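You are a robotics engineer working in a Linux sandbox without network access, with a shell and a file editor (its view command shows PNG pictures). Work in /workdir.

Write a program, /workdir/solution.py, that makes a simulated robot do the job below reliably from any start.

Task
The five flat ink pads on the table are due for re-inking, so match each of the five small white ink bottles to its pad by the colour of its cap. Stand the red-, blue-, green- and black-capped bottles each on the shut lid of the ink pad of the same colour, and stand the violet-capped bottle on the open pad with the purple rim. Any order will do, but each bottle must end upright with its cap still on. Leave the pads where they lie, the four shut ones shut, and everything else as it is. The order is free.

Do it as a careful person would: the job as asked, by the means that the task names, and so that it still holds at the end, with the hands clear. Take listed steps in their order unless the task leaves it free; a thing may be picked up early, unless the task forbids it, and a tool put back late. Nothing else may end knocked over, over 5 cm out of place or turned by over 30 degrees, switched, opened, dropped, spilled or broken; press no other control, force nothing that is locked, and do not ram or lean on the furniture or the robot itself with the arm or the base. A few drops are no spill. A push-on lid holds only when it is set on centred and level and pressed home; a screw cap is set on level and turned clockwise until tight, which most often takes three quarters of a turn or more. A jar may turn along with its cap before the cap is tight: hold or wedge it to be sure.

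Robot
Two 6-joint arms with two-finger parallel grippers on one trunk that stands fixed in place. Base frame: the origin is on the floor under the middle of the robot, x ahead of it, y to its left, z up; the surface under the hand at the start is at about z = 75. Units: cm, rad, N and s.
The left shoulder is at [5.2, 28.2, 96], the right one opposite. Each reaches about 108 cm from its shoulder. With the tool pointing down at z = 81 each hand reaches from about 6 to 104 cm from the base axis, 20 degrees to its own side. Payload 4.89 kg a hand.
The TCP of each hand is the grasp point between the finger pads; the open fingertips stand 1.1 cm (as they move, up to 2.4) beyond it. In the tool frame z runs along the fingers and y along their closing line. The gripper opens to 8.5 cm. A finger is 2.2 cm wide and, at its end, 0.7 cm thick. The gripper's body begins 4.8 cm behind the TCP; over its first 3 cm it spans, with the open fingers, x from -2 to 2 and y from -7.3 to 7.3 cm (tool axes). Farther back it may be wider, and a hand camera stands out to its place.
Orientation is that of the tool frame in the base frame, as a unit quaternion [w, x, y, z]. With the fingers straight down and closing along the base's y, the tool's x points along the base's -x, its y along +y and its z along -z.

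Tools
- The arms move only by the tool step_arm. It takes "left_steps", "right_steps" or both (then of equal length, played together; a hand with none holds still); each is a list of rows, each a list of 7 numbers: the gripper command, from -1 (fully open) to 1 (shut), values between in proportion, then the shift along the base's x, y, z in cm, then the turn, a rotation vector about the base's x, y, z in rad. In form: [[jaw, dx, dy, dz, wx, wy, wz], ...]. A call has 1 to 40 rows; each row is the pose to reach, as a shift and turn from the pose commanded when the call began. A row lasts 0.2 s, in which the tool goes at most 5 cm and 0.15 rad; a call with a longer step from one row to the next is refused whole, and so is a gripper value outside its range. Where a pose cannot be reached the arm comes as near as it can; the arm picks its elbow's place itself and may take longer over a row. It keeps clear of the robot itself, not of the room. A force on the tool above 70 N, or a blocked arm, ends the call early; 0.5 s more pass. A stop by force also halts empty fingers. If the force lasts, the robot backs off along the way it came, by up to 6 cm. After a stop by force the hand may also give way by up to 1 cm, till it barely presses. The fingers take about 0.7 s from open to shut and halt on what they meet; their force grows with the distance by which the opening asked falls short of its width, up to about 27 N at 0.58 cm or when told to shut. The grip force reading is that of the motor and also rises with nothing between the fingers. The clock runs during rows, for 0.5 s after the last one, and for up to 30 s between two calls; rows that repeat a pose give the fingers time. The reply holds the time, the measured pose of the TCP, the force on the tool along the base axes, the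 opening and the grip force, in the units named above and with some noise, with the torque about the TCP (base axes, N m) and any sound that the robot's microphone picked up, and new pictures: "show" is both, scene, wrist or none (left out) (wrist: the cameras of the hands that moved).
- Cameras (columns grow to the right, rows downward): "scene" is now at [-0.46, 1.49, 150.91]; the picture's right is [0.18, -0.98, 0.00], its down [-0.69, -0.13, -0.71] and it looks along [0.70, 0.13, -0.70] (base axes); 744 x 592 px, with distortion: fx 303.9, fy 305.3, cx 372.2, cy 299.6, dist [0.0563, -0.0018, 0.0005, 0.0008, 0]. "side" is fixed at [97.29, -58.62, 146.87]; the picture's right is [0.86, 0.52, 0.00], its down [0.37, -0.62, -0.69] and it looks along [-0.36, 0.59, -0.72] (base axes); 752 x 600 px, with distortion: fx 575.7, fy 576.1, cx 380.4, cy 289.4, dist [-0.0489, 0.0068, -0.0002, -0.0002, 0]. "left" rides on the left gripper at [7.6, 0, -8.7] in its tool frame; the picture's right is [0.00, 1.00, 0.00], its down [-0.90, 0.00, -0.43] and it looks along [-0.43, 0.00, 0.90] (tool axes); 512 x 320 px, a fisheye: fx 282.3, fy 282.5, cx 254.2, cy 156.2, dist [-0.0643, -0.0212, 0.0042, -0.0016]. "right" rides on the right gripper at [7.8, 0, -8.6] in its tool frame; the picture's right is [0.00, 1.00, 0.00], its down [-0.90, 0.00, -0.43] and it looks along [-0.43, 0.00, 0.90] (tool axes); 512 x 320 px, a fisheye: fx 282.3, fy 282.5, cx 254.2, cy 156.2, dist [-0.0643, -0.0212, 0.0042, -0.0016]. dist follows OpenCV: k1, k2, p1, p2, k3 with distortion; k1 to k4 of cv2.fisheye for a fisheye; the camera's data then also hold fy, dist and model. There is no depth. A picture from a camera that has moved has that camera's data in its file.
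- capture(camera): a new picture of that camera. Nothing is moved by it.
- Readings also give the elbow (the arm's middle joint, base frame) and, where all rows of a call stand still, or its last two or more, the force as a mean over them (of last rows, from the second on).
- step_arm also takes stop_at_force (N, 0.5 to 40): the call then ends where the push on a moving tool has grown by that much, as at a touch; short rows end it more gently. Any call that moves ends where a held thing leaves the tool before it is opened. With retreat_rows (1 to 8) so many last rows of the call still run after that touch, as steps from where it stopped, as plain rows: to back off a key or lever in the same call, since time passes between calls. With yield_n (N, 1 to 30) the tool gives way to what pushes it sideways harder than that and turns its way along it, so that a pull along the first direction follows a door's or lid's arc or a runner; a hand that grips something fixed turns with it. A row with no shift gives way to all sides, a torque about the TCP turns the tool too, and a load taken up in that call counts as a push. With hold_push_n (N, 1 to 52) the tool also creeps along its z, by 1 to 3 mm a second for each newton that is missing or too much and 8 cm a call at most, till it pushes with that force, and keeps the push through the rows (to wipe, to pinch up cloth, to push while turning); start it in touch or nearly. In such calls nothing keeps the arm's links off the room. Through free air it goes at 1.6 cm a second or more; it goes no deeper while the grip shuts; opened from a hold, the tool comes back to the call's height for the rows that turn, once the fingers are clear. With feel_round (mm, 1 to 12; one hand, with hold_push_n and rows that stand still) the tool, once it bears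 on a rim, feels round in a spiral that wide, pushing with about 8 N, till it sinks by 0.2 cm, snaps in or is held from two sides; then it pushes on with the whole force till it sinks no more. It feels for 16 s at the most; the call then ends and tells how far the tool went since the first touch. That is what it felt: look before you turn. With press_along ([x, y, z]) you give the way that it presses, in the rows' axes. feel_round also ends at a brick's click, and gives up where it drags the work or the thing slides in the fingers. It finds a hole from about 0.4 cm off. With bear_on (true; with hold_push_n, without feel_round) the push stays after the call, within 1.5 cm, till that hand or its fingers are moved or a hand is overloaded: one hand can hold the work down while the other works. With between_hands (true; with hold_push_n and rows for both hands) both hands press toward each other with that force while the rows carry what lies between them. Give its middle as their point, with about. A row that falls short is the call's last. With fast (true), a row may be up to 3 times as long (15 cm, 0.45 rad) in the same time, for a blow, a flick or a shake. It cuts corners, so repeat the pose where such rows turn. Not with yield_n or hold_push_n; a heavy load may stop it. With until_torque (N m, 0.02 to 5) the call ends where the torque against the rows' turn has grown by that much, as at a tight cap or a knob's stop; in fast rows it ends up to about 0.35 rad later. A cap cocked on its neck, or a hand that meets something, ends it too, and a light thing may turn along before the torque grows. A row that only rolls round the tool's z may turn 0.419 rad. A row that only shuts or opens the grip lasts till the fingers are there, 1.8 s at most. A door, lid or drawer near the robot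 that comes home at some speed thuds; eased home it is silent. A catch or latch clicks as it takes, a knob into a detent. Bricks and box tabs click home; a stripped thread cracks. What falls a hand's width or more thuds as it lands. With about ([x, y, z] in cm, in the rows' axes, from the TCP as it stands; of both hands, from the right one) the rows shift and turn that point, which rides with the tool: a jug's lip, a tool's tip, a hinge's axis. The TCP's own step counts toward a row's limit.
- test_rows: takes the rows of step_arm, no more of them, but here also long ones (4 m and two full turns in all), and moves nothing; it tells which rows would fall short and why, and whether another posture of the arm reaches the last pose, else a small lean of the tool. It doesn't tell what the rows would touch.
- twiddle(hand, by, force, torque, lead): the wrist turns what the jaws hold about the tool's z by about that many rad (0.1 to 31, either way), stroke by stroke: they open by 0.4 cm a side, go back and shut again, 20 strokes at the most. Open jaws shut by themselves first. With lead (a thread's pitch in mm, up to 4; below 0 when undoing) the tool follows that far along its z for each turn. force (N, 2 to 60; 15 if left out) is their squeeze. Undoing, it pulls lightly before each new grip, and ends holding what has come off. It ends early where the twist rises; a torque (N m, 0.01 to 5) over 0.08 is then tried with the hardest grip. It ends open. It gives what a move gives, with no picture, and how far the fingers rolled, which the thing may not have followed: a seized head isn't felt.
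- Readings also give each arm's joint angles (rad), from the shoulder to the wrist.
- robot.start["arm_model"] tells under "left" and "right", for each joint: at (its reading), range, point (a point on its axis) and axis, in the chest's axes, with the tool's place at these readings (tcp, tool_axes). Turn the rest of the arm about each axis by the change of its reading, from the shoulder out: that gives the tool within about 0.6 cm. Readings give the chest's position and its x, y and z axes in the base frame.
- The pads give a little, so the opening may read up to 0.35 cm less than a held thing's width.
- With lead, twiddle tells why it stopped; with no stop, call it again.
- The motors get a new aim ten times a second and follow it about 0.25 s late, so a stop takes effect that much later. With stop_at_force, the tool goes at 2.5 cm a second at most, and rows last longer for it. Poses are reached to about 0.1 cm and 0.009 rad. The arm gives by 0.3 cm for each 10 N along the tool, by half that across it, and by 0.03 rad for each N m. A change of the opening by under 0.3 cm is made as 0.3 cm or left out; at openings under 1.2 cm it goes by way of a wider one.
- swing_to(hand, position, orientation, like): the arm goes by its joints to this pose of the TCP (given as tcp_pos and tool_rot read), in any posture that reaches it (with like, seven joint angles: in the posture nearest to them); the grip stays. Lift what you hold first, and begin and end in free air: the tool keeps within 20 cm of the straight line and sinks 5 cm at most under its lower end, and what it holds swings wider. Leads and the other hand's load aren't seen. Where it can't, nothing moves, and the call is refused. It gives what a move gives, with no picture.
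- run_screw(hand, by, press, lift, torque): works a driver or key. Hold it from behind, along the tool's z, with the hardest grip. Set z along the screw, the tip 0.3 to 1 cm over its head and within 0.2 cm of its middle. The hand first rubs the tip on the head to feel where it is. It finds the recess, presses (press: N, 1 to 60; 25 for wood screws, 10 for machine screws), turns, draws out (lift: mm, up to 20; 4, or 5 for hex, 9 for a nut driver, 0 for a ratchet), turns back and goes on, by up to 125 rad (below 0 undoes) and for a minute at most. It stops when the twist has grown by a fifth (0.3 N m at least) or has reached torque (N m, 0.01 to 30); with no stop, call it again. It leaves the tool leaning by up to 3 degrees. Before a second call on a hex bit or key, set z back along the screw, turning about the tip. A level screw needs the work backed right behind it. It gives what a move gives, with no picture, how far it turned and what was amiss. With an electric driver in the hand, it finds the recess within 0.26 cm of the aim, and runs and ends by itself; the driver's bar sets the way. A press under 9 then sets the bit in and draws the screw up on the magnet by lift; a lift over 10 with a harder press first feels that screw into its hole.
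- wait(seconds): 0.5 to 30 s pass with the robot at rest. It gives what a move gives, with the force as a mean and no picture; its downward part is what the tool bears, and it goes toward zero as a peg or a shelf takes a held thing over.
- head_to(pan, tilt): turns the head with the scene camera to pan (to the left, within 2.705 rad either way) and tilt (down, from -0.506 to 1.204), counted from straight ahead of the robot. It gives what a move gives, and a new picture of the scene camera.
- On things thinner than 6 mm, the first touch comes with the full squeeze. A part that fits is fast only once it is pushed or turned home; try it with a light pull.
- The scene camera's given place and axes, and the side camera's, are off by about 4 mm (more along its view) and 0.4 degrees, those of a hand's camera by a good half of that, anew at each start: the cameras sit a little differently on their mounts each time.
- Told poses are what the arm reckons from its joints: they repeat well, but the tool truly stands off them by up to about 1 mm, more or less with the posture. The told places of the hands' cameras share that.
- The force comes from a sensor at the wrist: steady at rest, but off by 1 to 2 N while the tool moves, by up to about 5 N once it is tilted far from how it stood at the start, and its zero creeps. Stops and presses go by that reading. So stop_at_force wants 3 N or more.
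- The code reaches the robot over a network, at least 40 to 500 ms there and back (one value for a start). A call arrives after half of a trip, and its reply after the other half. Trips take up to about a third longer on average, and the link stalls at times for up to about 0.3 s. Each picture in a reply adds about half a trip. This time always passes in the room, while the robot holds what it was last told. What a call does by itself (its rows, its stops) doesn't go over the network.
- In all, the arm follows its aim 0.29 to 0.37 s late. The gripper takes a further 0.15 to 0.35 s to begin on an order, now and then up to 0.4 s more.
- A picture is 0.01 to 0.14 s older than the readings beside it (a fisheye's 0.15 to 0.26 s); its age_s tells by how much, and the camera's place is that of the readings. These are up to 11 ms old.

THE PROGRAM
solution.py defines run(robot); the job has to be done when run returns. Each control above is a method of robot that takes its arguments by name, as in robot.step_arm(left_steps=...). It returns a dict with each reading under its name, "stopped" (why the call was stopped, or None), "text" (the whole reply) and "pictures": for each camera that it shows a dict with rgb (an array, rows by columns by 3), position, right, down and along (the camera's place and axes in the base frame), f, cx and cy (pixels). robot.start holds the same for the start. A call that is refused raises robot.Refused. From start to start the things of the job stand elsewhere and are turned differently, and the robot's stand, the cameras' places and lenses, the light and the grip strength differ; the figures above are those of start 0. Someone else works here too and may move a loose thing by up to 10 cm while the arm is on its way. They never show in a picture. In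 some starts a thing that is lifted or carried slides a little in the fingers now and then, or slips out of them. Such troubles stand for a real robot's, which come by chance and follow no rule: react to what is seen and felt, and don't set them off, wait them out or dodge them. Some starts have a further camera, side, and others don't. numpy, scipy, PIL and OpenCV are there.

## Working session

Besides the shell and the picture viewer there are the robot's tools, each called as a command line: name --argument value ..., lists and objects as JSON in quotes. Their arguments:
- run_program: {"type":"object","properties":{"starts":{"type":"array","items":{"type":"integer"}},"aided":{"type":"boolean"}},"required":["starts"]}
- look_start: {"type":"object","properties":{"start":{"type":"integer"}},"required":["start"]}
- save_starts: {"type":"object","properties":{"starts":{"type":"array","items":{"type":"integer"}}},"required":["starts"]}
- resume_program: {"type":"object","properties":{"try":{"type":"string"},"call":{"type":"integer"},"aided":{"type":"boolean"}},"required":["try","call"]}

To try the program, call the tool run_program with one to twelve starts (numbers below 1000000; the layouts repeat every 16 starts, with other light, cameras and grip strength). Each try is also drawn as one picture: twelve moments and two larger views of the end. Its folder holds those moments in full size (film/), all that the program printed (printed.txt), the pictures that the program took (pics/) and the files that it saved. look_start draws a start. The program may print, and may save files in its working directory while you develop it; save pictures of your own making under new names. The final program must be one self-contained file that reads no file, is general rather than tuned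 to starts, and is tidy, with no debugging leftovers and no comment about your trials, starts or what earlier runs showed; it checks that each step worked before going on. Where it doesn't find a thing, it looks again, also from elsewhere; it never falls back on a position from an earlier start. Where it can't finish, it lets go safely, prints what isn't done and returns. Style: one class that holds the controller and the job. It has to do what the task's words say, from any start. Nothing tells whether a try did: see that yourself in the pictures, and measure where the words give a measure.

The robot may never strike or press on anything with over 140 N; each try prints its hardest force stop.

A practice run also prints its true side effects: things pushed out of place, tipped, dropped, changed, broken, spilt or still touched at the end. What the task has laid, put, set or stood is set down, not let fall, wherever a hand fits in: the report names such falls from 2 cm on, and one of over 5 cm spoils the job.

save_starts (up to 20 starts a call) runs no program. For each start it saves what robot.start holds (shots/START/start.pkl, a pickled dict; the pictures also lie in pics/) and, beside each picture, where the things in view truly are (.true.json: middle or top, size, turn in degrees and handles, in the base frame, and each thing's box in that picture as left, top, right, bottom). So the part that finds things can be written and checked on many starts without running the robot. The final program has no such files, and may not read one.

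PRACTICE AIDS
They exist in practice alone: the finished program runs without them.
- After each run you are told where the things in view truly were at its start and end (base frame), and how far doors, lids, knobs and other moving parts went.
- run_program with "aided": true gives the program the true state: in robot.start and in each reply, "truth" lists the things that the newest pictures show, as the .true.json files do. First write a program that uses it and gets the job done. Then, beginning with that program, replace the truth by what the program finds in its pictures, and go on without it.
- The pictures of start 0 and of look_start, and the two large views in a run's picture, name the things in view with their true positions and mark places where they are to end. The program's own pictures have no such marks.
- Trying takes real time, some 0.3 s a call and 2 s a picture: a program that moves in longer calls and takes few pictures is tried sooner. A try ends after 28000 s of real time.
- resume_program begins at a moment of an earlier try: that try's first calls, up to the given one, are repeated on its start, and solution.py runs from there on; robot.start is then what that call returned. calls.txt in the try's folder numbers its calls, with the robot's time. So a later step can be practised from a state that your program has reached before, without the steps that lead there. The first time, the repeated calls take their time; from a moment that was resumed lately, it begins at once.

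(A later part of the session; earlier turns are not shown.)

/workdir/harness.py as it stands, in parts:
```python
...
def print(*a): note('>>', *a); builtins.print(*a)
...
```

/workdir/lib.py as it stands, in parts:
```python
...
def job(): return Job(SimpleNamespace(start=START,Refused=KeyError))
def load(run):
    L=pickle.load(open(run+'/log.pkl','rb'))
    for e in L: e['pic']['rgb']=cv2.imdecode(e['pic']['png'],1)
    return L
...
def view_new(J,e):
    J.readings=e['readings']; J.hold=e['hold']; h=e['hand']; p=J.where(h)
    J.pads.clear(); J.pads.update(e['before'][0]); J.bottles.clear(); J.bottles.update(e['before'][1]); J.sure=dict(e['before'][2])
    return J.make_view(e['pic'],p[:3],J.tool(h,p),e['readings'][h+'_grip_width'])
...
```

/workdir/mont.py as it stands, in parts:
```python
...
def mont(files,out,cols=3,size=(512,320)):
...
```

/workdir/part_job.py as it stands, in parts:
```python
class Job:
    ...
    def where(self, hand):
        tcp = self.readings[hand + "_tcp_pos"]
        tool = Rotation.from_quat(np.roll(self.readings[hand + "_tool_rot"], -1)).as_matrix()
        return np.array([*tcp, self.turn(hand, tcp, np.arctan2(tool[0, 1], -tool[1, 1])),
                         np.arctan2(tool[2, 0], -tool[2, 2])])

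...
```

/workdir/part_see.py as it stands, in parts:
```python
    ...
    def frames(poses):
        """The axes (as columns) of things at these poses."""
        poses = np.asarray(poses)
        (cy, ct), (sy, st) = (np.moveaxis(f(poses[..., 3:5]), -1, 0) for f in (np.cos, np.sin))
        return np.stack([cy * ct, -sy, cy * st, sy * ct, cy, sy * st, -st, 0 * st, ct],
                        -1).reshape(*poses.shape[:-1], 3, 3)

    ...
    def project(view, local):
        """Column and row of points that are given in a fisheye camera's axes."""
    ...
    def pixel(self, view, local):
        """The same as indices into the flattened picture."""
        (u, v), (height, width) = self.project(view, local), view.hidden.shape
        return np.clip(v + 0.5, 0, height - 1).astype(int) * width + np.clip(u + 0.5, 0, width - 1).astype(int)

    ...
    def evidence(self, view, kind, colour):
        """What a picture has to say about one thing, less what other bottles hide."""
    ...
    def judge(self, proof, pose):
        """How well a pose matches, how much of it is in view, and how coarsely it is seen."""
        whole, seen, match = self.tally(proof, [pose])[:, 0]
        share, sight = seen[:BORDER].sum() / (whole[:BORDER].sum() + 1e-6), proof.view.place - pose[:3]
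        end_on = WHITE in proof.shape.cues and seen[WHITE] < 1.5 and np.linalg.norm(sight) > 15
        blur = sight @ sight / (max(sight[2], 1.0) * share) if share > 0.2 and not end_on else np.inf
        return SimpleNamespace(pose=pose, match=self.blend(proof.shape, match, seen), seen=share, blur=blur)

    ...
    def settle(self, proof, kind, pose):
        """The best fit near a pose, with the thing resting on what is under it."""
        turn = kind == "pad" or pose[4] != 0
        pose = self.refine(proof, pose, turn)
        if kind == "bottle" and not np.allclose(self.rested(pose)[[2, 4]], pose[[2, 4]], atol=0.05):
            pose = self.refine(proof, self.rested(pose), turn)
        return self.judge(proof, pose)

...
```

```bash
cd /workdir; cat part_see.py; cat part_tail.py; cat harness.py; cat lib.py; cat show.py; cat rep.py
```

```text
    # ------------------------------------------------------------------ shapes

    @staticmethod
    def shape(patches, lines):
        """Surface patches and pieces of edges, each in an order that mixes the parts.

        A patch is (place, normal, area, paint).  A line is (start, end, normal, normal): the
        normals of the two faces that meet there, or one and zero for a border of paint that
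        has the paler side on its left.
        """
        pieces = []
        for start, end, one, other in np.array(lines):
            count = max(1, round(np.linalg.norm(end - start) / 0.8))
            step = (end - start) / count
            pieces += [[start + (k + 0.5) * step, step, one, other] for k in range(count)]
        mix = np.random.default_rng(0).permutation
        patches, pieces = mix(np.array(patches, np.float32)), mix(np.array(pieces, np.float32))
        paint = patches[:, 7].astype(int)
        return SimpleNamespace(points=patches[:, :3], normals=patches[:, 3:6], area=patches[:, 6],
                               paint=paint, edges=pieces,
                               cues=[INK, OUTLINE] + ([WHITE, BORDER] if WHITE in paint else []))

    @staticmethod
    def ring_lines(corners, z):
        """The sides of a level polygon, each as (start, end, outward normal)."""
        points = np.column_stack([corners, np.full(len(corners), z)])
        return [(a, b, np.cross(b - a, UP) / np.linalg.norm(b - a))
                for a, b in zip(points, np.roll(points, -1, axis=0))]

    @classmethod
    def prism_lines(cls, corners, half):
        top, bottom = cls.ring_lines(corners, half), cls.ring_lines(corners, -half)
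        return ([(*side, UP) for side in top] + [(*side, -UP) for side in bottom]
                + [(bottom[k][0], top[k][0], top[k][2], top[k - 1][2]) for k in range(len(top))])

    @staticmethod
    def rectangle(left, right, low, high):
        return np.array([(left, low), (right, low), (right, high), (left, high)])

    @staticmethod
    def circle(count):
        angles = 2 * np.pi * np.arange(count) / count
        return np.column_stack([np.cos(angles), np.sin(angles)])

    @classmethod
    def bottle_shape(cls):
        corners = BOTTLE_RADIUS * cls.circle(12)
        patches, lines = [], cls.prism_lines(corners, BOTTLE_HALF)
        for low, high, paint in BOTTLE_BANDS:
            radius = CAP_RADIUS if high == BOTTLE_HALF else BOTTLE_RADIUS
            rings = round((high - low) / 0.4)
            step = (high - low) / rings
            for ring, (x, y) in product(range(rings), cls.circle(20)):
                patches.append([radius * x, radius * y, low + (ring + 0.5) * step, x, y, 0,
                                step * 2 * np.pi * radius / 20, paint])
            for a, b, out in cls.ring_lines(corners, low) if low > -BOTTLE_HALF else ():
                lines.append((a, b, out, 0 * UP) if paint == WHITE else (b, a, out, 0 * UP))
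        for (end, radius, paint), k in product(((1, CAP_RADIUS, INK), (-1, BOTTLE_RADIUS, WHITE)), range(60)):
            r, angle = radius * np.sqrt((k + 0.5) / 60), 2.39996 * k
            patches.append([r * np.cos(angle), r * np.sin(angle), end * BOTTLE_HALF, 0, 0, end,
                            np.pi * radius ** 2 / 60, paint])
        return cls.shape(patches, lines)

    @classmethod
    def pad_shape(cls, half, labelled):
        lines = cls.prism_lines(cls.rectangle(-half[0], half[0], -half[1], half[1]), half[2])
        if labelled:
            lines += [(a, b, UP, 0 * UP) for a, b, _ in cls.ring_lines(cls.rectangle(*LABEL), half[2])]
        patches, step = [], 0.4
        for x, y in product(*(np.arange(step / 2 - h, h, step) for h in half[:2])):
            white = labelled and LABEL[0] < x < LABEL[1] and LABEL[2] < y < LABEL[3]
            lettered = labelled and -3.8 < x < 1.1 and -2.4 < y < 2.2
            if not lettered:
                patches.append([x, y, half[2], 0, 0, 1, step ** 2, WHITE if white else INK])
        return cls.shape(patches, lines)

    @staticmethod
    def half_size(colour):
        return np.array(OPEN_PAD if colour == "violet" else SHUT_PAD)

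    @staticmethod
    def frames(poses):
        """The axes (as columns) of things at these poses."""
        poses = np.asarray(poses)
        (cy, ct), (sy, st) = (np.moveaxis(f(poses[..., 3:5]), -1, 0) for f in (np.cos, np.sin))
        return np.stack([cy * ct, -sy, cy * st, sy * ct, cy, sy * st, -st, 0 * st, ct],
                        -1).reshape(*poses.shape[:-1], 3, 3)

    def pad_distance(self, colour, xy):
        """How far these places lie outside a pad's outline (below zero: inside)."""
        pad = self.pads[colour]
        over = np.abs((xy - pad[:2]) @ self.frames(pad)[:2, :2]) - self.half_size(colour)[:2]
        return np.linalg.norm(np.maximum(over, 0), axis=-1) + np.minimum(over.max(-1), 0)

    def ground(self, xy):
        """The height of what a bottle would rest on at these places."""
        height = np.full(np.shape(xy)[:-1], TABLE)
        for colour in self.pads:
            top = TABLE + 2 * self.half_size(colour)[2]
            height = np.where(self.pad_distance(colour, xy) < 0, top, height)
        return height

    def rested(self, pose):
        """A bottle's pose with the height and the tilt that the table and the pads give it."""
        if pose[4] == 0:
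            return np.array([*pose[:2], self.ground(pose[:2]) + BOTTLE_HALF, 0, 0])
        along, slopes = np.linspace(-1, 1, 21) * (BOTTLE_HALF - 0.6), np.linspace(-0.4, 0.4, 33)
        floor = self.ground(pose[:2] + along[:, None] * [np.cos(pose[3]), np.sin(pose[3])])
        heights = (floor - slopes[:, None] * along).max(1)
        return np.array([*pose[:2], heights.min() + BOTTLE_RADIUS, pose[3],
                         np.pi / 2 - np.arctan(slopes[heights.argmin()])])

    # ------------------------------------------------------------------ pictures

    @staticmethod
    def ramp(value, zero, one):
        return np.clip((value - zero) / (one - zero), 0, 1)

    @staticmethod
    def project(view, local):
        """Column and row of points that are given in a fisheye camera's axes."""
        x, y, z = np.moveaxis(local, -1, 0)
        r = np.sqrt(x * x + y * y) + 1e-6
        angle = np.minimum(np.arctan2(r, z), 1.3)
        square = angle * angle
        k1, k2, k3, k4 = view.dist
        scale = angle * (1 + square * (k1 + square * (k2 + square * (k3 + square * k4)))) / r
        return view.cx + view.fx * x * scale, view.cy + view.fy * y * scale

    def pixel(self, view, local):
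        """The same as indices into the flattened picture."""
        (u, v), (height, width) = self.project(view, local), view.hidden.shape
        return np.clip(v + 0.5, 0, height - 1).astype(int) * width + np.clip(u + 0.5, 0, width - 1).astype(int)

    def blot(self, view, mask, points):
        """Fill the outline of a convex body in a picture-sized mask."""
        local = (points - view.place) @ view.axes.T
        if local[:, 2].min() > 0.5:
            outline = np.column_stack(self.project(view, local)).round().astype(np.int32)
            cv2.fillConvexPoly(mask, cv2.convexHull(outline), 1)

    def bottle_hull(self, pose, radius=1.7):
        local = [[*xy, z] for xy in radius * self.circle(12) for z in (-BOTTLE_HALF, BOTTLE_HALF + 0.2)]
        return pose[:3] + local @ self.frames(pose).T

    def make_view(self, picture, tcp, tool, opening):
        """A hand camera's picture, with maps from 0 to 1 of how much each pixel is of a paint."""
        rgb = cv2.GaussianBlur(picture["rgb"].astype(np.float32), (0, 0), 0.8)
        palest = rgb.min(2)
        white = np.median(rgb[palest >= np.percentile(palest, 98.5)], axis=0)
        rgb = rgb / (np.clip(white.mean(), 150, 215) * np.clip(white / white.mean(), 0.93, 1.07)) + 0.03
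        redness, blueness = np.log(rgb[..., 0] / rgb[..., 1]), np.log(rgb[..., 2] / rgb[..., 1])
        light = np.log(rgb.mean(2))
        chroma, hue = np.hypot(redness, blueness), np.degrees(np.arctan2(blueness, redness))

        def hued(centre, width, pale, full):
            off = np.abs((hue - centre + 180) % 360 - 180)
            return self.ramp(off, width + 6, width - 6) * self.ramp(chroma, pale, full)

        maps = {colour: hued(centre, 20, 0.25, 0.5) for colour, centre in HUES.items()}
        maps["felt"] = hued(72, 28, 0.1, 0.25)
        maps["black"] = (self.ramp(light, -0.5, -0.8) * self.ramp(redness - blueness, 0.34, 0.16)
                         * self.ramp(chroma, 0.35, 0.2))
        maps["white"] = self.ramp(light, -1.5, -1.1) * self.ramp(chroma, 0.42, 0.25)
        view = SimpleNamespace(
            place=np.array(picture["position"], np.float32),
            axes=np.array([picture[k] for k in ("right", "down", "along")], np.float32),
            fx=picture["f"], fy=picture["fy"], cx=picture["cx"], cy=picture["cy"],
            dist=[float(k) for k in picture["dist"]], maps=maps,
            tones=np.dstack([light, redness, blueness]).reshape(-1, 3),
            hidden=np.ones(light.shape, np.uint8))
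        cv2.circle(view.hidden, (round(view.cx), round(view.cy)), round(0.95 * view.fx), 0, -1)
        view.hidden[[0, -1]] = view.hidden[:, [0, -1]] = 1
        for box in self.finger_boxes(opening):
            self.blot(view, view.hidden, tcp + box @ tool.T)
        if self.hold:
            held = tcp + self.hold.hull @ tool.T
            self.blot(view, view.hidden, np.vstack([held, held - BOTTLE_HALF * UP]))
        return view

    def evidence(self, view, kind, colour):
        """What a picture has to say about one thing, less what other bottles hide."""
        hidden = view.hidden.copy()
        own = self.bottles.get(colour) if kind == "bottle" else None
        for other, pose in self.bottles.items():
            if own is None or np.linalg.norm(pose[:3] - view.place) < np.linalg.norm(own[:3] - view.place):
                self.blot(view, hidden, self.bottle_hull(pose))
        ink = "felt" if (kind, colour) == ("pad", "violet") else colour
        return SimpleNamespace(view=view, shape=self.shapes[kind, colour], seen=1.0 - hidden.ravel(),
                               paints=np.stack([view.maps["white"].ravel(), view.maps[ink].ravel()]))

    def tally(self, proof, poses, count=None, reach=0.35):
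        """How well a picture bears out each of these poses of a thing.

        For white paint, ink, paint borders and outline: the amount that faces the camera, the
        amount of it that is in view, and the amount that matches.  Edges are compared across
        `reach` to both sides, and `count` limits the number of samples.
        """
        view, shape = proof.view, proof.shape
        poses = np.asarray(poses, np.float32)
        frames = self.frames(poses)
        eyes = np.einsum("pi,pij->pj", view.place - poses[:, :3], frames)
        frames = view.axes @ frames

        def towards(points, normals):
            return eyes @ normals.T - (points * normals).sum(1)

        def turned(index, vectors):
            return np.einsum("nij,nj->ni", frames[index], vectors)

        facing = towards(shape.points[:count], shape.normals[:count])
        pose, patch = np.nonzero(facing > 0)
        local = turned(pose, shape.points[patch] - eyes[pose])
        pixel, paint = self.pixel(view, local), shape.paint[patch]
        area = shape.area[patch] * facing[pose, patch] / np.linalg.norm(local, axis=1)
        samples = [(4 * pose + paint, area, proof.seen[pixel], proof.paints[paint, pixel])]

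        points, steps, one, other = shape.edges[:count and 2 * count].transpose(1, 0, 2)
        facing = towards(points, one)
        pose, edge = np.nonzero((facing > 0) != (towards(points, other) > 0))
        local, border = turned(pose, points[edge] - eyes[pose]), ~other.any(1)[edge]
        distance = np.linalg.norm(local, axis=1)
        across = np.cross(turned(pose, steps[edge]), local)
        length = np.linalg.norm(across, axis=1) + 1e-6
        left, right = (self.pixel(view, local + across * (side / length)[:, None]) for side in (reach, -reach))
        contrast = view.tones[left] - view.tones[right]
        contrast = np.where(border, contrast[:, 0], np.linalg.norm(contrast, axis=1))
        length *= np.where(border, facing[pose, edge] / distance, 1) / distance
        samples.append((4 * pose + 3 - border, length, proof.seen[left] * proof.seen[right],
                        self.ramp(contrast, 0.12, 0.4)))

        slot, weight, seen, match = map(np.concatenate, zip(*samples))
        return np.array([np.bincount(slot, w, 4 * len(poses)).reshape(-1, 4)
                         for w in (weight, weight * seen, weight * seen * match)])

    @staticmethod
    def blend(shape, match, amount):
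        """One figure from a shape's cues; a cue of which little shows counts as a fair match."""
        return ((match + 0.3) / (amount + 0.4))[..., shape.cues].prod(-1) ** (1 / len(shape.cues))

    def score(self, proof, poses, count=None, reach=0.35):
        """One figure for each pose; what isn't in view counts as a middling match."""
        whole, seen, match = self.tally(proof, poses, count, reach)
        return self.blend(proof.shape, match + 0.6 * (whole - seen), whole)

    def judge(self, proof, pose):
        """How well a pose matches, how much of it is in view, and how coarsely it is seen."""
        whole, seen, match = self.tally(proof, [pose])[:, 0]
        share, sight = seen[:BORDER].sum() / (whole[:BORDER].sum() + 1e-6), proof.view.place - pose[:3]
        end_on = WHITE in proof.shape.cues and seen[WHITE] < 1.5 and np.linalg.norm(sight) > 15
        blur = sight @ sight / (max(sight[2], 1.0) * share) if share > 0.2 and not end_on else np.inf
        return SimpleNamespace(pose=pose, match=self.blend(proof.shape, match, seen), seen=share, blur=blur)

    def refine(self, proof, start, turn):
        """Climb to the best pose nearby, at the same height and tilt: with long steps, and without."""
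        moves = np.array(list(product((0, -0.6, 0.6), (0, -0.6, 0.6), (0,),
                                      (0, -0.12, 0.12) if turn else (0,), (0,))))
        tops = []
        for scales in ((1.0, 0.5, 0.25, 0.12), (0.4, 0.12)):
            pose = start
            for scale in scales:
                for _ in range(5):
                    best = self.score(proof, pose + scale * moves, reach=max(0.35, 0.6 * scale)).argmax()
                    if best == 0:
                        break
                    pose = pose + scale * moves[best]
            tops.append(pose)
        return tops[self.score(proof, tops).argmax()]

    def settle(self, proof, kind, pose):
        """The best fit near a pose, with the thing resting on what is under it."""
        turn = kind == "pad" or pose[4] != 0
        pose = self.refine(proof, pose, turn)
        if kind == "bottle" and not np.allclose(self.rested(pose)[[2, 4]], pose[[2, 4]], atol=0.05):
            pose = self.refine(proof, self.rested(pose), turn)
        return self.judge(proof, pose)

    def search(self, proof, kind, colour):
        """Fits of a thing at the most promising places of the whole picture."""
        view = proof.view
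        grid = np.stack(np.meshgrid(*(np.arange(*span, 1.0) for span in AREA)), -1).reshape(-1, 2)
        cue = proof.paints[INK] * proof.seen
        if colour == "black":
            light = view.tones[:, 0].reshape(view.hidden.shape)
            cue = cue * (cv2.dilate(light, np.ones((9, 9), np.uint8)) - light > 0.6).ravel()
        cue = cv2.blur(cue.reshape(view.hidden.shape), (3, 3)) > 0.5
        gap = cv2.distanceTransform((~cue).astype(np.uint8), cv2.DIST_L2, 3).ravel()
        if kind == "pad":
            yaws = np.arange(16 if colour == "violet" else 32) * np.pi / 16
            families = [(TABLE + self.half_size(colour)[2], 0, yaws)]
        else:
            floor = self.ground(grid)
            families = [(floor + BOTTLE_HALF, 0, [0]),
                        (floor + BOTTLE_RADIUS, np.pi / 2, np.arange(20) * np.pi / 10)]
        fits = []
        for height, tilt, yaws in families:
            places = np.column_stack([grid, np.broadcast_to(height, len(grid))])
            local = (places - view.place) @ view.axes.T
            pixel, distance = self.pixel(view, local), np.linalg.norm(local, axis=1)
            near = (distance < 70) & (view.hidden.ravel()[pixel] == 0) & (gap[pixel] < 3.0 * view.fx / distance)
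            poses = np.vstack([np.hstack([places[near], np.tile([yaw, tilt], (near.sum(), 1))])
                               for yaw in yaws])
            for count, keep in ((24, 3000), (100, 300), (None, 300)):
                if len(poses):
                    poses = poses[np.argsort(-self.score(proof, poses, count, 0.6))[:keep]]
            for _ in range(3):
                if len(poses):
                    fits.append(self.settle(proof, kind, poses[0]))
                    poses = poses[np.linalg.norm(poses[:, :2] - poses[0, :2], axis=1) > 3]
        return fits

    # ------------------------------------------------------------------ keeping track

    def observe(self, hand, picture):
        """Bring what is known of all things up to date with a new picture."""
        pose = self.where(hand)
        view = self.make_view(picture, pose[:3], self.tool(hand, pose), self.readings[hand + "_grip_width"])
        for thing in THINGS:
            if not self.hold or thing != ("bottle", self.hold.colour):
                self.track(view, thing)

    def track(self, view, thing):
        """Confirm a thing where it was, or else put it in doubt and search the picture for it."""
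        kind, colour = thing
        proof, old, fits = self.evidence(view, kind, colour), self.poses[kind].get(colour), []
        if old is not None and self.judge(proof, old).blur < MAX_BLUR:
            fit, blur = self.settle(proof, kind, old), self.sure.get(thing, MAX_BLUR)
            drift = np.linalg.norm(fit.pose[:2] - old[:2])
            if fit.match > CONFIRM[kind] and drift < 0.6 + 0.01 * (min(fit.blur, MAX_BLUR) + blur):
                if fit.blur < 1.3 * blur:
                    self.adopt(thing, fit)
                return
            self.sure.pop(thing, None)
            fits.append(fit)
        if thing not in self.sure:
            fits = [fit for fit in fits + self.search(proof, kind, colour)
                    if fit.match > DISCOVER[kind] - self.leniency and fit.seen > 0.7 and fit.blur < MAX_BLUR]
            if fits:
                self.adopt(thing, max(fits, key=lambda fit: fit.match))

    def adopt(self, thing, fit):
        kind, colour = thing
        self.poses[kind][colour], self.sure[thing] = fit.pose, fit.blur
        self.landmarks.setdefault(thing, fit.pose[:2])

    def lookouts(self, thing):
        """Places for a hand from which to look: round a thing's last place, then all over."""
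        last = self.poses[thing[0]].get(thing[1])
        places = [] if last is None else [last[:2] + offset for offset in ((-6, 12), (-6, -12), (-14, 0))]
        places = [(*xy, height) for xy, height in zip(places, (23, 23, 31))]
        if last is not None and last[1] > 0:
            places[:2] = places[1::-1]
        places += [(x, y, height) for x, height in ((64, 35), (50, 30), (82, 30)) for y in (18, -18)]
        places += [(x, y, 27) for x in (52, 70) for y in (36, 0, -36)]
        return [np.array([x, np.clip(y, -38, 44), TABLE + height, TURN, LEAN]) for x, y, height in places]

    def find(self, thing, looks=None):
        """Look from one place after another till there is no doubt where a thing is."""
        for count, pose in enumerate(self.lookouts(thing)[:looks]):
            if thing in self.sure:
                break
            self.leniency = min(0.01 * max(count - 2, 0), 0.06)
            hand = min(SIDES, key=lambda h: self.stretch(h, pose) - 16 * (h == self.hand))
            while self.stretch(hand, pose) > 78:
                pose[:2] += 0.02 * (self.bases[hand][:2] - pose[:2])
            self.travel(hand, pose, look=True)
        self.leniency = 0.0
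        return thing in self.sure


def run(robot):
    Job(robot).run()


# ---- dev harness
import pickle, time, builtins, traceback
_f = open('out.txt', 'w')
def note(*a): builtins.print(*a, file=_f, flush=True)
def print(*a): note('>>', *a); builtins.print(*a)
np.set_printoptions(precision=2, suppress=True, linewidth=200)
class Dev(Job):
    def __init__(s, robot):
        super().__init__(robot); s.log = []
    def command(s, rows, **o):
        try: super().command(rows, **o)
        finally:
            r = s.readings
            note('  cmd t%.1f' % r['time_s'], s.hand, len(rows), s.where(s.hand), 'w', r[s.hand+'_grip_width'], 'f', r[s.hand+'_grip_force'], o.get('stop_at_force', ''), (r['stopped'] or '')[26:50], 'HEARD' if 'heard' in r['text'] else '')
    def observe(s, hand, pic):
        q = {k: v for k, v in pic.items() if k != 'rgb'}; q['png'] = cv2.imencode('.png', pic['rgb'])[1]
        e = dict(hand=hand, pic=q, readings={k: v for k, v in s.readings.items() if k not in ('pictures', 'arm_model')}, hold=s.hold, before=(dict(s.pads), dict(s.bottles), dict(s.sure)), caller=[f.name for f in traceback.extract_stack()[-6:-2]])
        t = time.process_time(); super().observe(hand, pic); t = time.process_time() - t
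        e['after'] = (dict(s.pads), dict(s.bottles), dict(s.sure)); s.log.append(e)
        b, a = e['before'], e['after']; out = []
        for k, c in THINGS:
            i = int(k == 'bottle')
            if (k, c) in b[2] and (k, c) not in a[2]: out.append(f'DOUBT {k} {c}')
            elif (k, c) in a[2] and c not in b[i]: out.append(f'new {k[0]}.{c} {a[i][c][[0,1,4]]}')
            elif (k, c) in a[2] and np.linalg.norm(a[i][c][:2] - b[i][c][:2]) > 1.5: out.append(f'MOVED {k} {c} {b[i][c]}->{a[i][c]}')
        note(' pic', len(s.log) - 1, e['caller'][-1], '%.1fs' % t, len(s.sure), '; '.join(out))
    def choose(s, *a, **k):
        t = time.process_time(); g, p = super().choose(*a, **k)
        note(' plan %.1fs' % (time.process_time() - t), g.colour, g.hand, g.pose, 'open', g.opening, 'shallow' * g.shallow, '->', p.spot, 'turn %.2f lean %.2f' % (p.turn, p.lean), 'standing' if p.standing else 'LYING', 'cost %.1f %.1f' % (g.cost, p.cost))
        return g, p
    def reaches(s, g, p):
        r = super().reaches(g, p)
        if not r: note('  UNREACHED', g.hand, g.pose, s.put_pose(g, p), '%.1f %.1f' % (s.stretch(g.hand, g.pose), s.stretch(g.hand, s.put_pose(g, p))))
        return r
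def run(robot):
    j = globals().get('Scenario', Dev)(robot)
    try: j.run()
    finally:
        note('time', j.readings['time_s']); pickle.dump(j.log, open('log.pkl', 'wb'))
import pickle,glob,os,sys,functools
exec(compile(open('/workdir/body.py').read(),'body','exec'))
from mont import mont
np.set_printoptions(precision=2,suppress=True,linewidth=200)
START=pickle.load(open('/workdir/shots/0/start.pkl','rb'))
def job(): return Job(SimpleNamespace(start=START,Refused=KeyError))
def load(run):
    L=pickle.load(open(run+'/log.pkl','rb'))
    for e in L: e['pic']['rgb']=cv2.imdecode(e['pic']['png'],1)
    return L
def truth_poses(e):
    P={k:np.array([*t['centre'][:2],TABLE+Job.half_size(k)[2],np.radians(t['yaw']),0]) for k,t in e['P'].items()}
    B={k:np.array([*t['centre'][:2],t['centre'][2]+0.2,0,0]) for k,t in e['B'].items() if t['tilt']<10}
    return P,B
def view_old(J,e): return J.make_view(e['pic'],np.array(e['tcp']),Rotation.from_quat(np.roll(e['rot'],-1)).as_matrix(),e['width'])
def view_new(J,e):
    J.readings=e['readings']; J.hold=e['hold']; h=e['hand']; p=J.where(h)
    J.pads.clear(); J.pads.update(e['before'][0]); J.bottles.clear(); J.bottles.update(e['before'][1]); J.sure=dict(e['before'][2])
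    return J.make_view(e['pic'],p[:3],J.tool(h,p),e['readings'][h+'_grip_width'])
def draw(J,v,e,pads,bottles,sure=None,gain=1.4):
    im=np.clip(e['pic']['rgb'][...,::-1]*gain,0,255).astype(np.uint8).copy()
    for kind,D in(('pad',pads),('bottle',bottles)):
        for c,p in D.items():
            m=np.zeros(im.shape[:2],np.uint8); h=J.half_size(c)
            J.blot(v,m,J.bottle_hull(p,1.5) if kind=='bottle' else p[:3]+np.array(list(product(*zip(-h,h))))@J.frames(p).T)
            cs,_=cv2.findContours(m,cv2.RETR_LIST,cv2.CHAIN_APPROX_NONE); cv2.drawContours(im,cs,-1,(0,255,255) if sure is None or (kind,c) in sure else (0,0,255),1)
    return im
from lib import *
J=job(); run=sys.argv[1]; L=load('runs/'+run); ims=[]
for i in map(int,sys.argv[2:]):
    e=L[i]; v=view_new(J,e); im=draw(J,v,e,*e['after']); cv2.putText(im,f"{i} {e['caller'][-1]}",(3,14),0,0.5,(0,255,0)); ims.append(im)
mont(ims,'v/a.png',3,(512,320))
import sys,glob,pickle,numpy as np,re
from scipy.optimize import linear_sum_assignment as lsa
for run in sorted(glob.glob(f'/workdir/runs/{sys.argv[1]}_*'),key=lambda r:int(r.split('start')[1])):
    T=open(run+'/out.txt').read().split('\n'); L=pickle.load(open(run+'/log.pkl','rb'))
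    print('==',run.split('/')[-1],T[-2],len(L),'pics; widths',' '.join(sorted(set(re.findall(r' w ([23]\.\d)',' '.join(T))))))
    for l in T:
        if re.search('>>|DOUBT|MOVED|UNREACHED|LYING',l) and 'All five' not in l: print('    ',l[:170])
```

```bash
cd /workdir; cat mont.py; cat > zoom.py <<'E'
from lib import *
J=job(); ims=[]
for a in sys.argv[1:]:
    run,i,c=a.split(':'); L=load('runs/'+run); e=L[int(i)]; v=view_new(J,e)
    p=e['after'][1].get(c, e['before'][1].get(c))
    u,w=J.project(v,(p[:3]-v.place)@v.axes.T); d=np.linalg.norm(p[:3]-v.place); r=int(7.5*282/d)
    im=np.clip(e['pic']['rgb'][...,::-1]*1.2,0,255).astype(np.uint8)
    im=cv2.getRectSubPix(im,(2*r,2*r),(float(u),float(w))); im=cv2.resize(im,(380,380),interpolation=cv2.INTER_CUBIC)
    cv2.putText(im,a,(3,14),0,0.45,(0,255,0)); ims.append(im)
mont(ims,'v/a.png',4,(380,380))
E
python zoom.py 007_start19:19:black 007_start19:20:black 007_start19:21:black 007_start19:26:black 006_start0:31:red 006_start0:33:red 007_start21:34:blue 007_start21:36:blue 2>&1 | tail -3; python rep.py 007 | head -60; python rep.py 006
```

```text
import cv2, numpy as np, sys, os
def mont(files,out,cols=3,size=(512,320)):
    ims=[]
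    for f in files:
        im=cv2.imread(f) if isinstance(f,str) else f
        im=cv2.resize(im,size,interpolation=cv2.INTER_AREA if im.shape[1]>size[0] else cv2.INTER_CUBIC)
        if isinstance(f,str): cv2.putText(im,'/'.join(f.split('/')[-3::2]),(3,12),0,0.4,(0,255,255))
        ims.append(im)
    while len(ims)%cols: ims.append(np.zeros_like(ims[0]))
    cv2.imwrite(out,np.vstack([np.hstack(ims[i:i+cols]) for i in range(0,len(ims),cols)]))
if __name__=='__main__':
    mont(sys.argv[3:],sys.argv[1],int(sys.argv[2]))
== 007_start16 time 195.8 34 pics; widths 2.9 3.0
== 007_start17 time 229.1 40 pics; widths 2.9
== 007_start18 time 206.8 37 pics; widths 2.9 3.0
== 007_start19 time 312.4 54 pics; widths 2.9 3.0
     >> Setback: the black bottle slipped from the fingers
      pic 19 travel 0.4s 10 MOVED bottle black [ 68.92 -19.19  81.1    0.     0.  ]->[81.7  -8.85 76.5   1.99  1.57]
      pic 51 travel 0.9s 4 DOUBT bottle black
== 007_start20 time 243.4 40 pics; widths 2.9
     >> Setback: the blue bottle slipped from the fingers
      pic 10 travel 0.3s 10 MOVED bottle blue [71.13  0.81 79.4   0.    0.  ]->[70.55 -3.63 79.4   0.    0.  ]
== 007_start21 time 322.2 50 pics; widths 2.9
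     >> Setback: the red bottle slipped from the fingers
      pic 33 travel 0.3s 10 MOVED bottle red [62.69 11.29 79.4   0.    0.  ]->[66.23  3.7  76.5   0.6   1.57]
      plan 0.2s red left [65.98  3.53 77.54  1.97  0.  ] open 8.5  -> [60.  7.] turn 0.20 lean 0.00 LYING cost 0.6 10.1
      plan 0.2s red left [65.52  3.55 77.54  2.03  0.  ] open 8.5  -> [60. -5.] turn 0.20 lean 0.00 LYING cost 0.3 10.4
     >> Setback: the red bottle slipped from the fingers
      pic 39 travel 0.2s 10 MOVED bottle red [61.59  6.89 79.4   0.    0.  ]->[59.17  4.83 76.5   1.6   1.57]
== 007_start22 time 203.8 37 pics; widths 2.7 2.9 3.0
      pic 35 travel 0.2s 9 DOUBT bottle blue
== 007_start23 time 179.4 36 pics; widths 2.9 3.0
== 006_start0 time 219.7 43 pics; widths 2.6 2.7 2.9 3.1
     >> Setback: the red bottle slipped from the fingers
      pic 30 travel 0.3s 10 MOVED bottle red [ 65.03 -10.01  79.4    0.     0.  ]->[59.15 -2.22 76.5   2.18  1.57]
     >> Setback: the red bottle slipped from the fingers
      pic 34 travel 0.2s 10 MOVED bottle red [66.12  8.4  79.4   0.    0.  ]->[65.08  6.84 76.5   1.74  1.57]
```

```bash
cd /workdir; python zoom.py 007_start19:19:black 007_start19:20:black 007_start19:21:black 007_start19:26:black 006_start0:31:red 006_start0:32:red 006_start0:35:red 006_start0:36:red 007_start21:34:red 007_start21:36:red 007_start21:40:red 007_start21:41:red
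```

```text
(no output)
```

View /workdir/v/a.png

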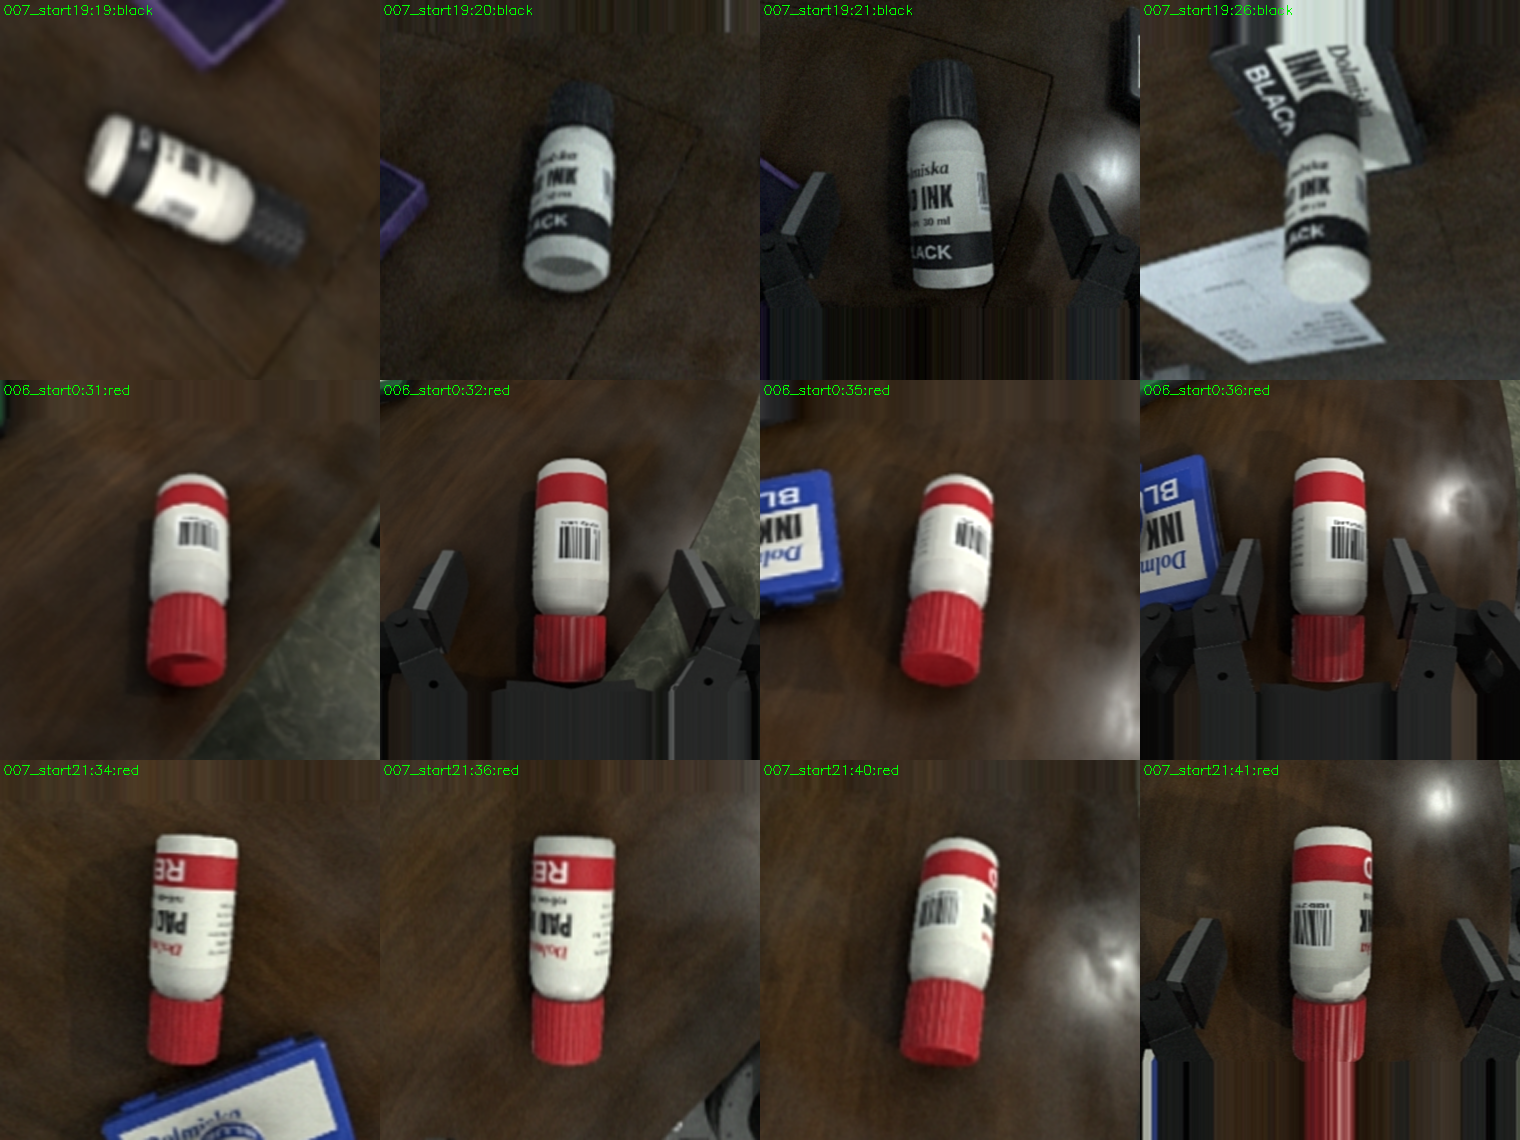

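```bash
cd /workdir; cat > t9.py <<'E'
from lib import *
J=job()
L=load('runs/007_start21')
print(L[34]['readings'].keys()); 
for t in L[34]['readings']['truth']: print(t)
E
python t9.py | cut -c1-400
```

```text
dict_keys(['stopped', 'text', 'time_s', 'left_tcp_pos', 'left_tool_rot', 'left_contact_force', 'left_torque', 'left_grip_width', 'left_grip_force', 'left_joint angles', 'left_elbow', 'right_tcp_pos', 'right_tool_rot', 'right_contact_force', 'right_torque', 'right_grip_width', 'right_grip_force', 'right_joint angles', 'right_elbow', "left joints allow a turn about the tool's z of", 'chest position'
{'name': 'roll-on pad ink', 'centre': [65.8, 3.7, 76.5], 'size': [3.0, 2.9, 8.4], 'yaw': -56.0, 'tilt': 90, 'foot_top_z': [74.5, 78.5]}
{'name': 'hinged ink pad', 'centre': [72.4, 29.2, 75.6], 'size': [10.4, 6.8, 1.1], 'yaw': -29.0, 'tilt': 0, 'foot_top_z': [75.0, 76.1]}
{'name': 'roll-on pad ink', 'centre': [71.8, 10.6, 80.9], 'size': [3.0, 2.9, 8.4], 'yaw': -44.0, 'tilt': 0, 'foot_top_z': [76.6, 85.1]}
{'name': 'hinged ink pad', 'centre': [71.7, 10.9, 75.6], 'size': [10.4, 6.8, 1.1], 'yaw': 151.0, 'tilt': 0, 'foot_top_z': [75.0, 76.1]}
{'name': 'roll-on pad ink', 'centre': [73.7, -14.3, 80.9], 'size': [3.0, 2.9, 8.4], 'yaw': -121.0, 'tilt': 0, 'foot_top_z': [76.6, 85.1]}
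{'name': 'hinged ink pad', 'centre': [73.6, -14.1, 75.6], 'size': [10.4, 6.8, 1.1], 'yaw': 20.0, 'tilt': 0, 'foot_top_z': [75.0, 76.1]}
{'name': 'roll-on pad ink', 'centre': [72.3, -33.7, 80.9], 'size': [3.0, 2.9, 8.4], 'yaw': -130.0, 'tilt': 0, 'foot_top_z': [76.6, 85.1]}
{'name': 'hinged ink pad', 'centre': [72.6, -33.7, 75.6], 'size': [10.4, 6.8, 1.1], 'yaw': -126.0, 'tilt': 0, 'foot_top_z': [75.0, 76.1]}
{'name': 'roll-on pad ink', 'centre': [86.2, -15.4, 80.4], 'size': [3.0, 2.9, 8.4], 'yaw': -139.0, 'tilt': 0, 'foot_top_z': [76.2, 84.6]}
{'name': 'stamp pad', 'centre': [86.2, -15.6, 75.7], 'size': [8.6, 6.0, 1.4], 'yaw': 144.0, 'tilt': 0, 'foot_top_z': [75.0, 76.4]}
{'name': 'ink bottle cap', 'centre': [71.8, 10.6, 84.1], 'size': [2.8, 2.8, 2.6], 'yaw': -44.0, 'tilt': 0, 'foot_top_z': [82.9, 85.4]}
{'name': 'ink bottle cap', 'centre': [68.6, 5.6, 76.5], 'size': [2.8, 2.8, 2.6], 'yaw': -56.0, 'tilt': 90, 'foot_top_z': [74.6, 78.4]}
{'name': 'blue ink pad lid', 'centre': [71.7, 11.0, 76.4], 'handles': [[73.5, 14.2, 76.5]], 'moves': 'turns', 'axis': [0.88, -0.48, 0.0], 'pivot': [70.0, 7.9, 76.0], 'now': -0.0, 'shut_open': [0.0, 125.0]}
{'name': 'ink bottle cap', 'centre': [73.7, -14.3, 84.1], 'size': [2.8, 2.8, 2.6], 'yaw': -121.0, 'tilt': 0, 'foot_top_z': [82.9, 85.4]}
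{'name': 'green ink pad lid', 'centre': [73.6, -14.2, 76.4], 'handles': [[74.9, -17.6, 76.5]], 'moves': 'turns', 'axis': [-0.94, -0.35, 0.0], 'pivot': [72.4, -10.9, 76.0], 'now': -0.0, 'shut_open': [0.0, 125.0]}
{'name': 'red ink pad lid', 'centre': [72.4, 29.1, 76.4], 'handles': [[70.6, 25.9, 76.5]], 'moves': 'turns', 'axis': [-0.88, 0.48, 0.0], 'pivot': [74.1, 32.2, 76.0], 'now': -0.0, 'shut_open': [0.0, 125.0]}
```

```bash
cd /workdir; cat > t9.py <<'E'
from lib import *
J=job()
zs=np.arange(-5,5.01,0.1); out={'stand':[], 'lie':[]}
for run in sorted(glob.glob('runs/007_*'))+['runs/006_start0']:
    L=load(run)
    for i,e in enumerate(L):
        v=None
        for c,p in e['after'][1].items():
            if c in('black',) or ('bottle',c) not in e['after'][2]: continue
            if np.linalg.norm(p[:3]-e['pic']['position'])>28: continue
            v=v or view_new(J,e)
            pr=J.evidence(v,'bottle',c); f=J.settle(pr,'bottle',p)
            if f.seen<0.9 or f.match<0.8: continue
            p=f.pose; a=J.frames(p)[:,2]; s=v.place-p[:3]; cosv=abs(s@a)/np.linalg.norm(s); s=s-a*(s@a); s/=np.linalg.norm(s)
            if cosv>0.8: continue
            pts=p[:3]+zs[:,None]*a+1.45*s; px=J.pixel(v,(pts-v.place)@v.axes.T)
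            out['lie' if p[4] else 'stand'].append(pr.paints[:,px])
for k,o in out.items():
    print(k,len(o)); m=np.mean(o,0)
    print(' '.join(f'{z:.1f}:{w:.1f}/{i:.1f}' for z,w,i in zip(zs,*m) if z<-1.8 or z>1.2))
E
python t9.py
```

```text
stand 69
-5.0:0.4/0.2 -4.9:0.4/0.2 -4.8:0.4/0.2 -4.7:0.5/0.1 -4.6:0.5/0.1 -4.5:0.5/0.1 -4.4:0.6/0.0 -4.3:0.7/0.0 -4.2:0.7/0.1 -4.1:0.6/0.1 -4.0:0.5/0.3 -3.9:0.3/0.6 -3.8:0.2/0.7 -3.7:0.1/0.8 -3.6:0.1/0.8 -3.5:0.1/0.9 -3.4:0.1/0.9 -3.3:0.1/0.9 -3.2:0.1/0.9 -3.1:0.1/0.9 -3.0:0.1/0.9 -2.9:0.1/0.8 -2.8:0.3/0.6 -2.7:0.6/0.3 -2.6:0.9/0.1 -2.5:0.9/0.0 -2.4:1.0/0.0 -2.3:1.0/0.0 -2.2:1.0/0.0 -2.1:1.0/0.0 -2.0:1.0/0.0 -1.9:1.0/0.0 -1.8:1.0/0.0 1.3:1.0/0.0 1.4:1.0/0.0 1.5:1.0/0.0 1.6:1.0/0.0 1.7:0.9/0.1 1.8:0.6/0.3 1.9:0.2/0.7 2.0:0.1/0.9 2.1:0.0/1.0 2.2:0.0/1.0 2.3:0.0/1.0 2.4:0.0/1.0 2.5:0.0/1.0 2.6:0.0/1.0 2.7:0.0/1.0 2.8:0.0/1.0 2.9:0.0/1.0 3.0:0.0/1.0 3.1:0.0/1.0 3.2:0.0/1.0 3.3:0.0/1.0 3.4:0.0/1.0 3.5:0.0/1.0 3.6:0.0/1.0 3.7:0.0/1.0 3.8:0.0/1.0 3.9:0.0/1.0 4.0:0.0/1.0 4.1:0.0/1.0 4.2:0.0/1.0 4.3:0.0/1.0 4.4:0.0/1.0 4.5:0.0/1.0 4.6:0.0/1.0 4.7:0.0/1.0 4.8:0.0/1.0 4.9:0.0/1.0 5.0:0.0/1.0
lie 11
-5.0:0.1/0.0 -4.9:0.1/0.0 -4.8:0.1/0.0 -4.7:0.2/0.0 -4.6:0.4/0.0 -4.5:0.7/0.0 -4.4:0.7/0.0 -4.3:0.7/0.0 -4.2:0.9/0.0 -4.1:1.0/0.0 -4.0:1.0/0.0 -3.9:0.8/0.2 -3.8:0.5/0.4 -3.7:0.4/0.6 -3.6:0.4/0.6 -3.5:0.0/1.0 -3.4:0.0/1.0 -3.3:0.0/1.0 -3.2:0.0/1.0 -3.1:0.0/1.0 -3.0:0.0/1.0 -2.9:0.0/1.0 -2.8:0.0/1.0 -2.7:0.0/1.0 -2.6:0.2/0.8 -2.5:0.5/0.5 -2.4:0.5/0.5 -2.3:0.7/0.3 -2.2:1.0/0.0 -2.1:1.0/0.0 -2.0:1.0/0.0 -1.9:1.0/0.0 -1.8:1.0/0.0 1.3:1.0/0.0 1.4:1.0/0.0 1.5:1.0/0.0 1.6:0.9/0.0 1.7:0.8/0.2 1.8:0.4/0.5 1.9:0.2/0.8 2.0:0.1/0.9 2.1:0.0/1.0 2.2:0.0/1.0 2.3:0.0/1.0 2.4:0.0/1.0 2.5:0.0/1.0 2.6:0.0/1.0 2.7:0.0/1.0 2.8:0.0/1.0 2.9:0.0/1.0 3.0:0.0/1.0 3.1:0.0/1.0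 3.2:0.0/1.0 3.3:0.0/1.0 3.4:0.0/1.0 3.5:0.0/1.0 3.6:0.0/1.0 3.7:0.0/1.0 3.8:0.0/1.0 3.9:0.0/1.0 4.0:0.0/1.0 4.1:0.0/1.0 4.2:0.0/1.0 4.3:0.0/0.9 4.4:0.0/0.6 4.5:0.0/0.5 4.6:0.0/0.5 4.7:0.0/0.5 4.8:0.0/0.5 4.9:0.0/0.5 5.0:0.0/0.5
```

```bash
cd /workdir; cat > t9.py <<'E'
from lib import *
J=job()
zs=np.arange(-5,5.01,0.1); out={'stand':[], 'lie':[]}
def true_bottles(e):
    T=e['readings'].get('truth',[]); caps=[np.array(t['centre']) for t in T if t['name']=='ink bottle cap']; res=[]
    for t in T:
        if t['name']=='roll-on pad ink' and caps:
            c=np.array(t['centre']); cap=min(caps,key=lambda k:np.linalg.norm(k-c)); a=cap-c
            if np.linalg.norm(a)>3.6: continue
            a/=np.linalg.norm(a); res.append(np.array([*(c+0.15*a),np.arctan2(a[1],a[0]),np.arccos(a[2]) if a[2]<0.98 else 0]))
    return res
if __name__=='__main__':
  for run in sorted(glob.glob('runs/007_*'))+['runs/006_start0']:
    L=load(run)
    for i,e in enumerate(L):
        v=None; TB=true_bottles(e)
        for c,p in e['after'][1].items():
            if c in('black',) or ('bottle',c) not in e['after'][2] or not TB: continue
            if np.linalg.norm(p[:3]-e['pic']['position'])>32: continue
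            v=v or view_new(J,e)
            pr=J.evidence(v,'bottle',c); f=J.judge(pr,p)
            if f.seen<0.9 or f.match<0.8: continue
            q=min(TB,key=lambda t:np.linalg.norm(t[:3]-p[:3]))
            if np.linalg.norm(q[:3]-p[:3])>1.2: continue
            p=q; a=J.frames(p)[:,2]; s=v.place-p[:3]; cosv=abs(s@a)/np.linalg.norm(s); s=s-a*(s@a); s/=np.linalg.norm(s)
            if cosv>0.8: continue
            pts=p[:3]+zs[:,None]*a+np.where(zs>1.85,1.38,1.48)[:,None]*s; px=J.pixel(v,(pts-v.place)@v.axes.T)
            out['lie' if p[4] else 'stand'].append(pr.paints[:,px])
  for k,o in out.items():
    print(k,len(o)); m=np.mean(o,0)
    print(' '.join(f'{z:.1f}:{w:.1f}/{i:.1f}' for z,w,i in zip(zs,*m) if z<-1.8 or 2.4>z>1.2 or z>4))
E
python t9.py
```

```text
stand 71
-5.0:0.3/0.2 -4.9:0.3/0.2 -4.8:0.3/0.2 -4.7:0.3/0.2 -4.6:0.3/0.2 -4.5:0.4/0.1 -4.4:0.4/0.1 -4.3:0.4/0.1 -4.2:0.4/0.1 -4.1:0.5/0.1 -4.0:0.4/0.2 -3.9:0.4/0.2 -3.8:0.4/0.3 -3.7:0.3/0.4 -3.6:0.2/0.6 -3.5:0.2/0.7 -3.4:0.1/0.8 -3.3:0.1/0.8 -3.2:0.1/0.9 -3.1:0.1/0.9 -3.0:0.1/0.9 -2.9:0.1/0.9 -2.8:0.2/0.8 -2.7:0.3/0.7 -2.6:0.4/0.5 -2.5:0.5/0.5 -2.4:0.6/0.3 -2.3:0.8/0.2 -2.2:0.8/0.1 -2.1:0.9/0.1 -2.0:0.9/0.1 -1.9:0.9/0.1 -1.8:1.0/0.0 1.3:1.0/0.0 1.4:1.0/0.0 1.5:1.0/0.0 1.6:1.0/0.0 1.7:0.9/0.1 1.8:0.8/0.2 1.9:0.5/0.4 2.0:0.4/0.6 2.1:0.2/0.7 2.2:0.1/0.8 2.3:0.1/0.9 2.4:0.1/0.9 4.1:0.0/1.0 4.2:0.0/1.0 4.3:0.0/1.0 4.4:0.0/1.0 4.5:0.0/1.0 4.6:0.0/1.0 4.7:0.0/1.0 4.8:0.0/1.0 4.9:0.0/1.0 5.0:0.0/1.0
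lie 11
-5.0:0.2/0.0 -4.9:0.2/0.0 -4.8:0.5/0.0 -4.7:0.6/0.0 -4.6:0.7/0.0 -4.5:0.7/0.0 -4.4:0.7/0.0 -4.3:0.9/0.0 -4.2:0.8/0.1 -4.1:0.8/0.2 -4.0:0.6/0.3 -3.9:0.5/0.5 -3.8:0.4/0.6 -3.7:0.3/0.7 -3.6:0.2/0.8 -3.5:0.1/0.9 -3.4:0.0/0.9 -3.3:0.0/1.0 -3.2:0.0/1.0 -3.1:0.0/1.0 -3.0:0.0/1.0 -2.9:0.0/0.9 -2.8:0.2/0.8 -2.7:0.3/0.7 -2.6:0.5/0.5 -2.5:0.7/0.3 -2.4:0.8/0.2 -2.3:0.9/0.1 -2.2:1.0/0.0 -2.1:1.0/0.0 -2.0:1.0/0.0 -1.9:1.0/0.0 -1.8:1.0/0.0 1.3:1.0/0.0 1.4:0.9/0.1 1.5:0.7/0.2 1.6:0.4/0.6 1.7:0.2/0.8 1.8:0.2/0.8 1.9:0.2/0.8 2.0:0.0/1.0 2.1:0.0/1.0 2.2:0.0/1.0 2.3:0.0/1.0 2.4:0.0/1.0 4.1:0.0/1.0 4.2:0.0/0.7 4.3:0.0/0.5 4.4:0.0/0.5 4.5:0.0/0.5 4.6:0.0/0.5 4.7:0.0/0.5 4.8:0.0/0.5 4.9:0.0/0.5 5.0:0.0/0.5
```

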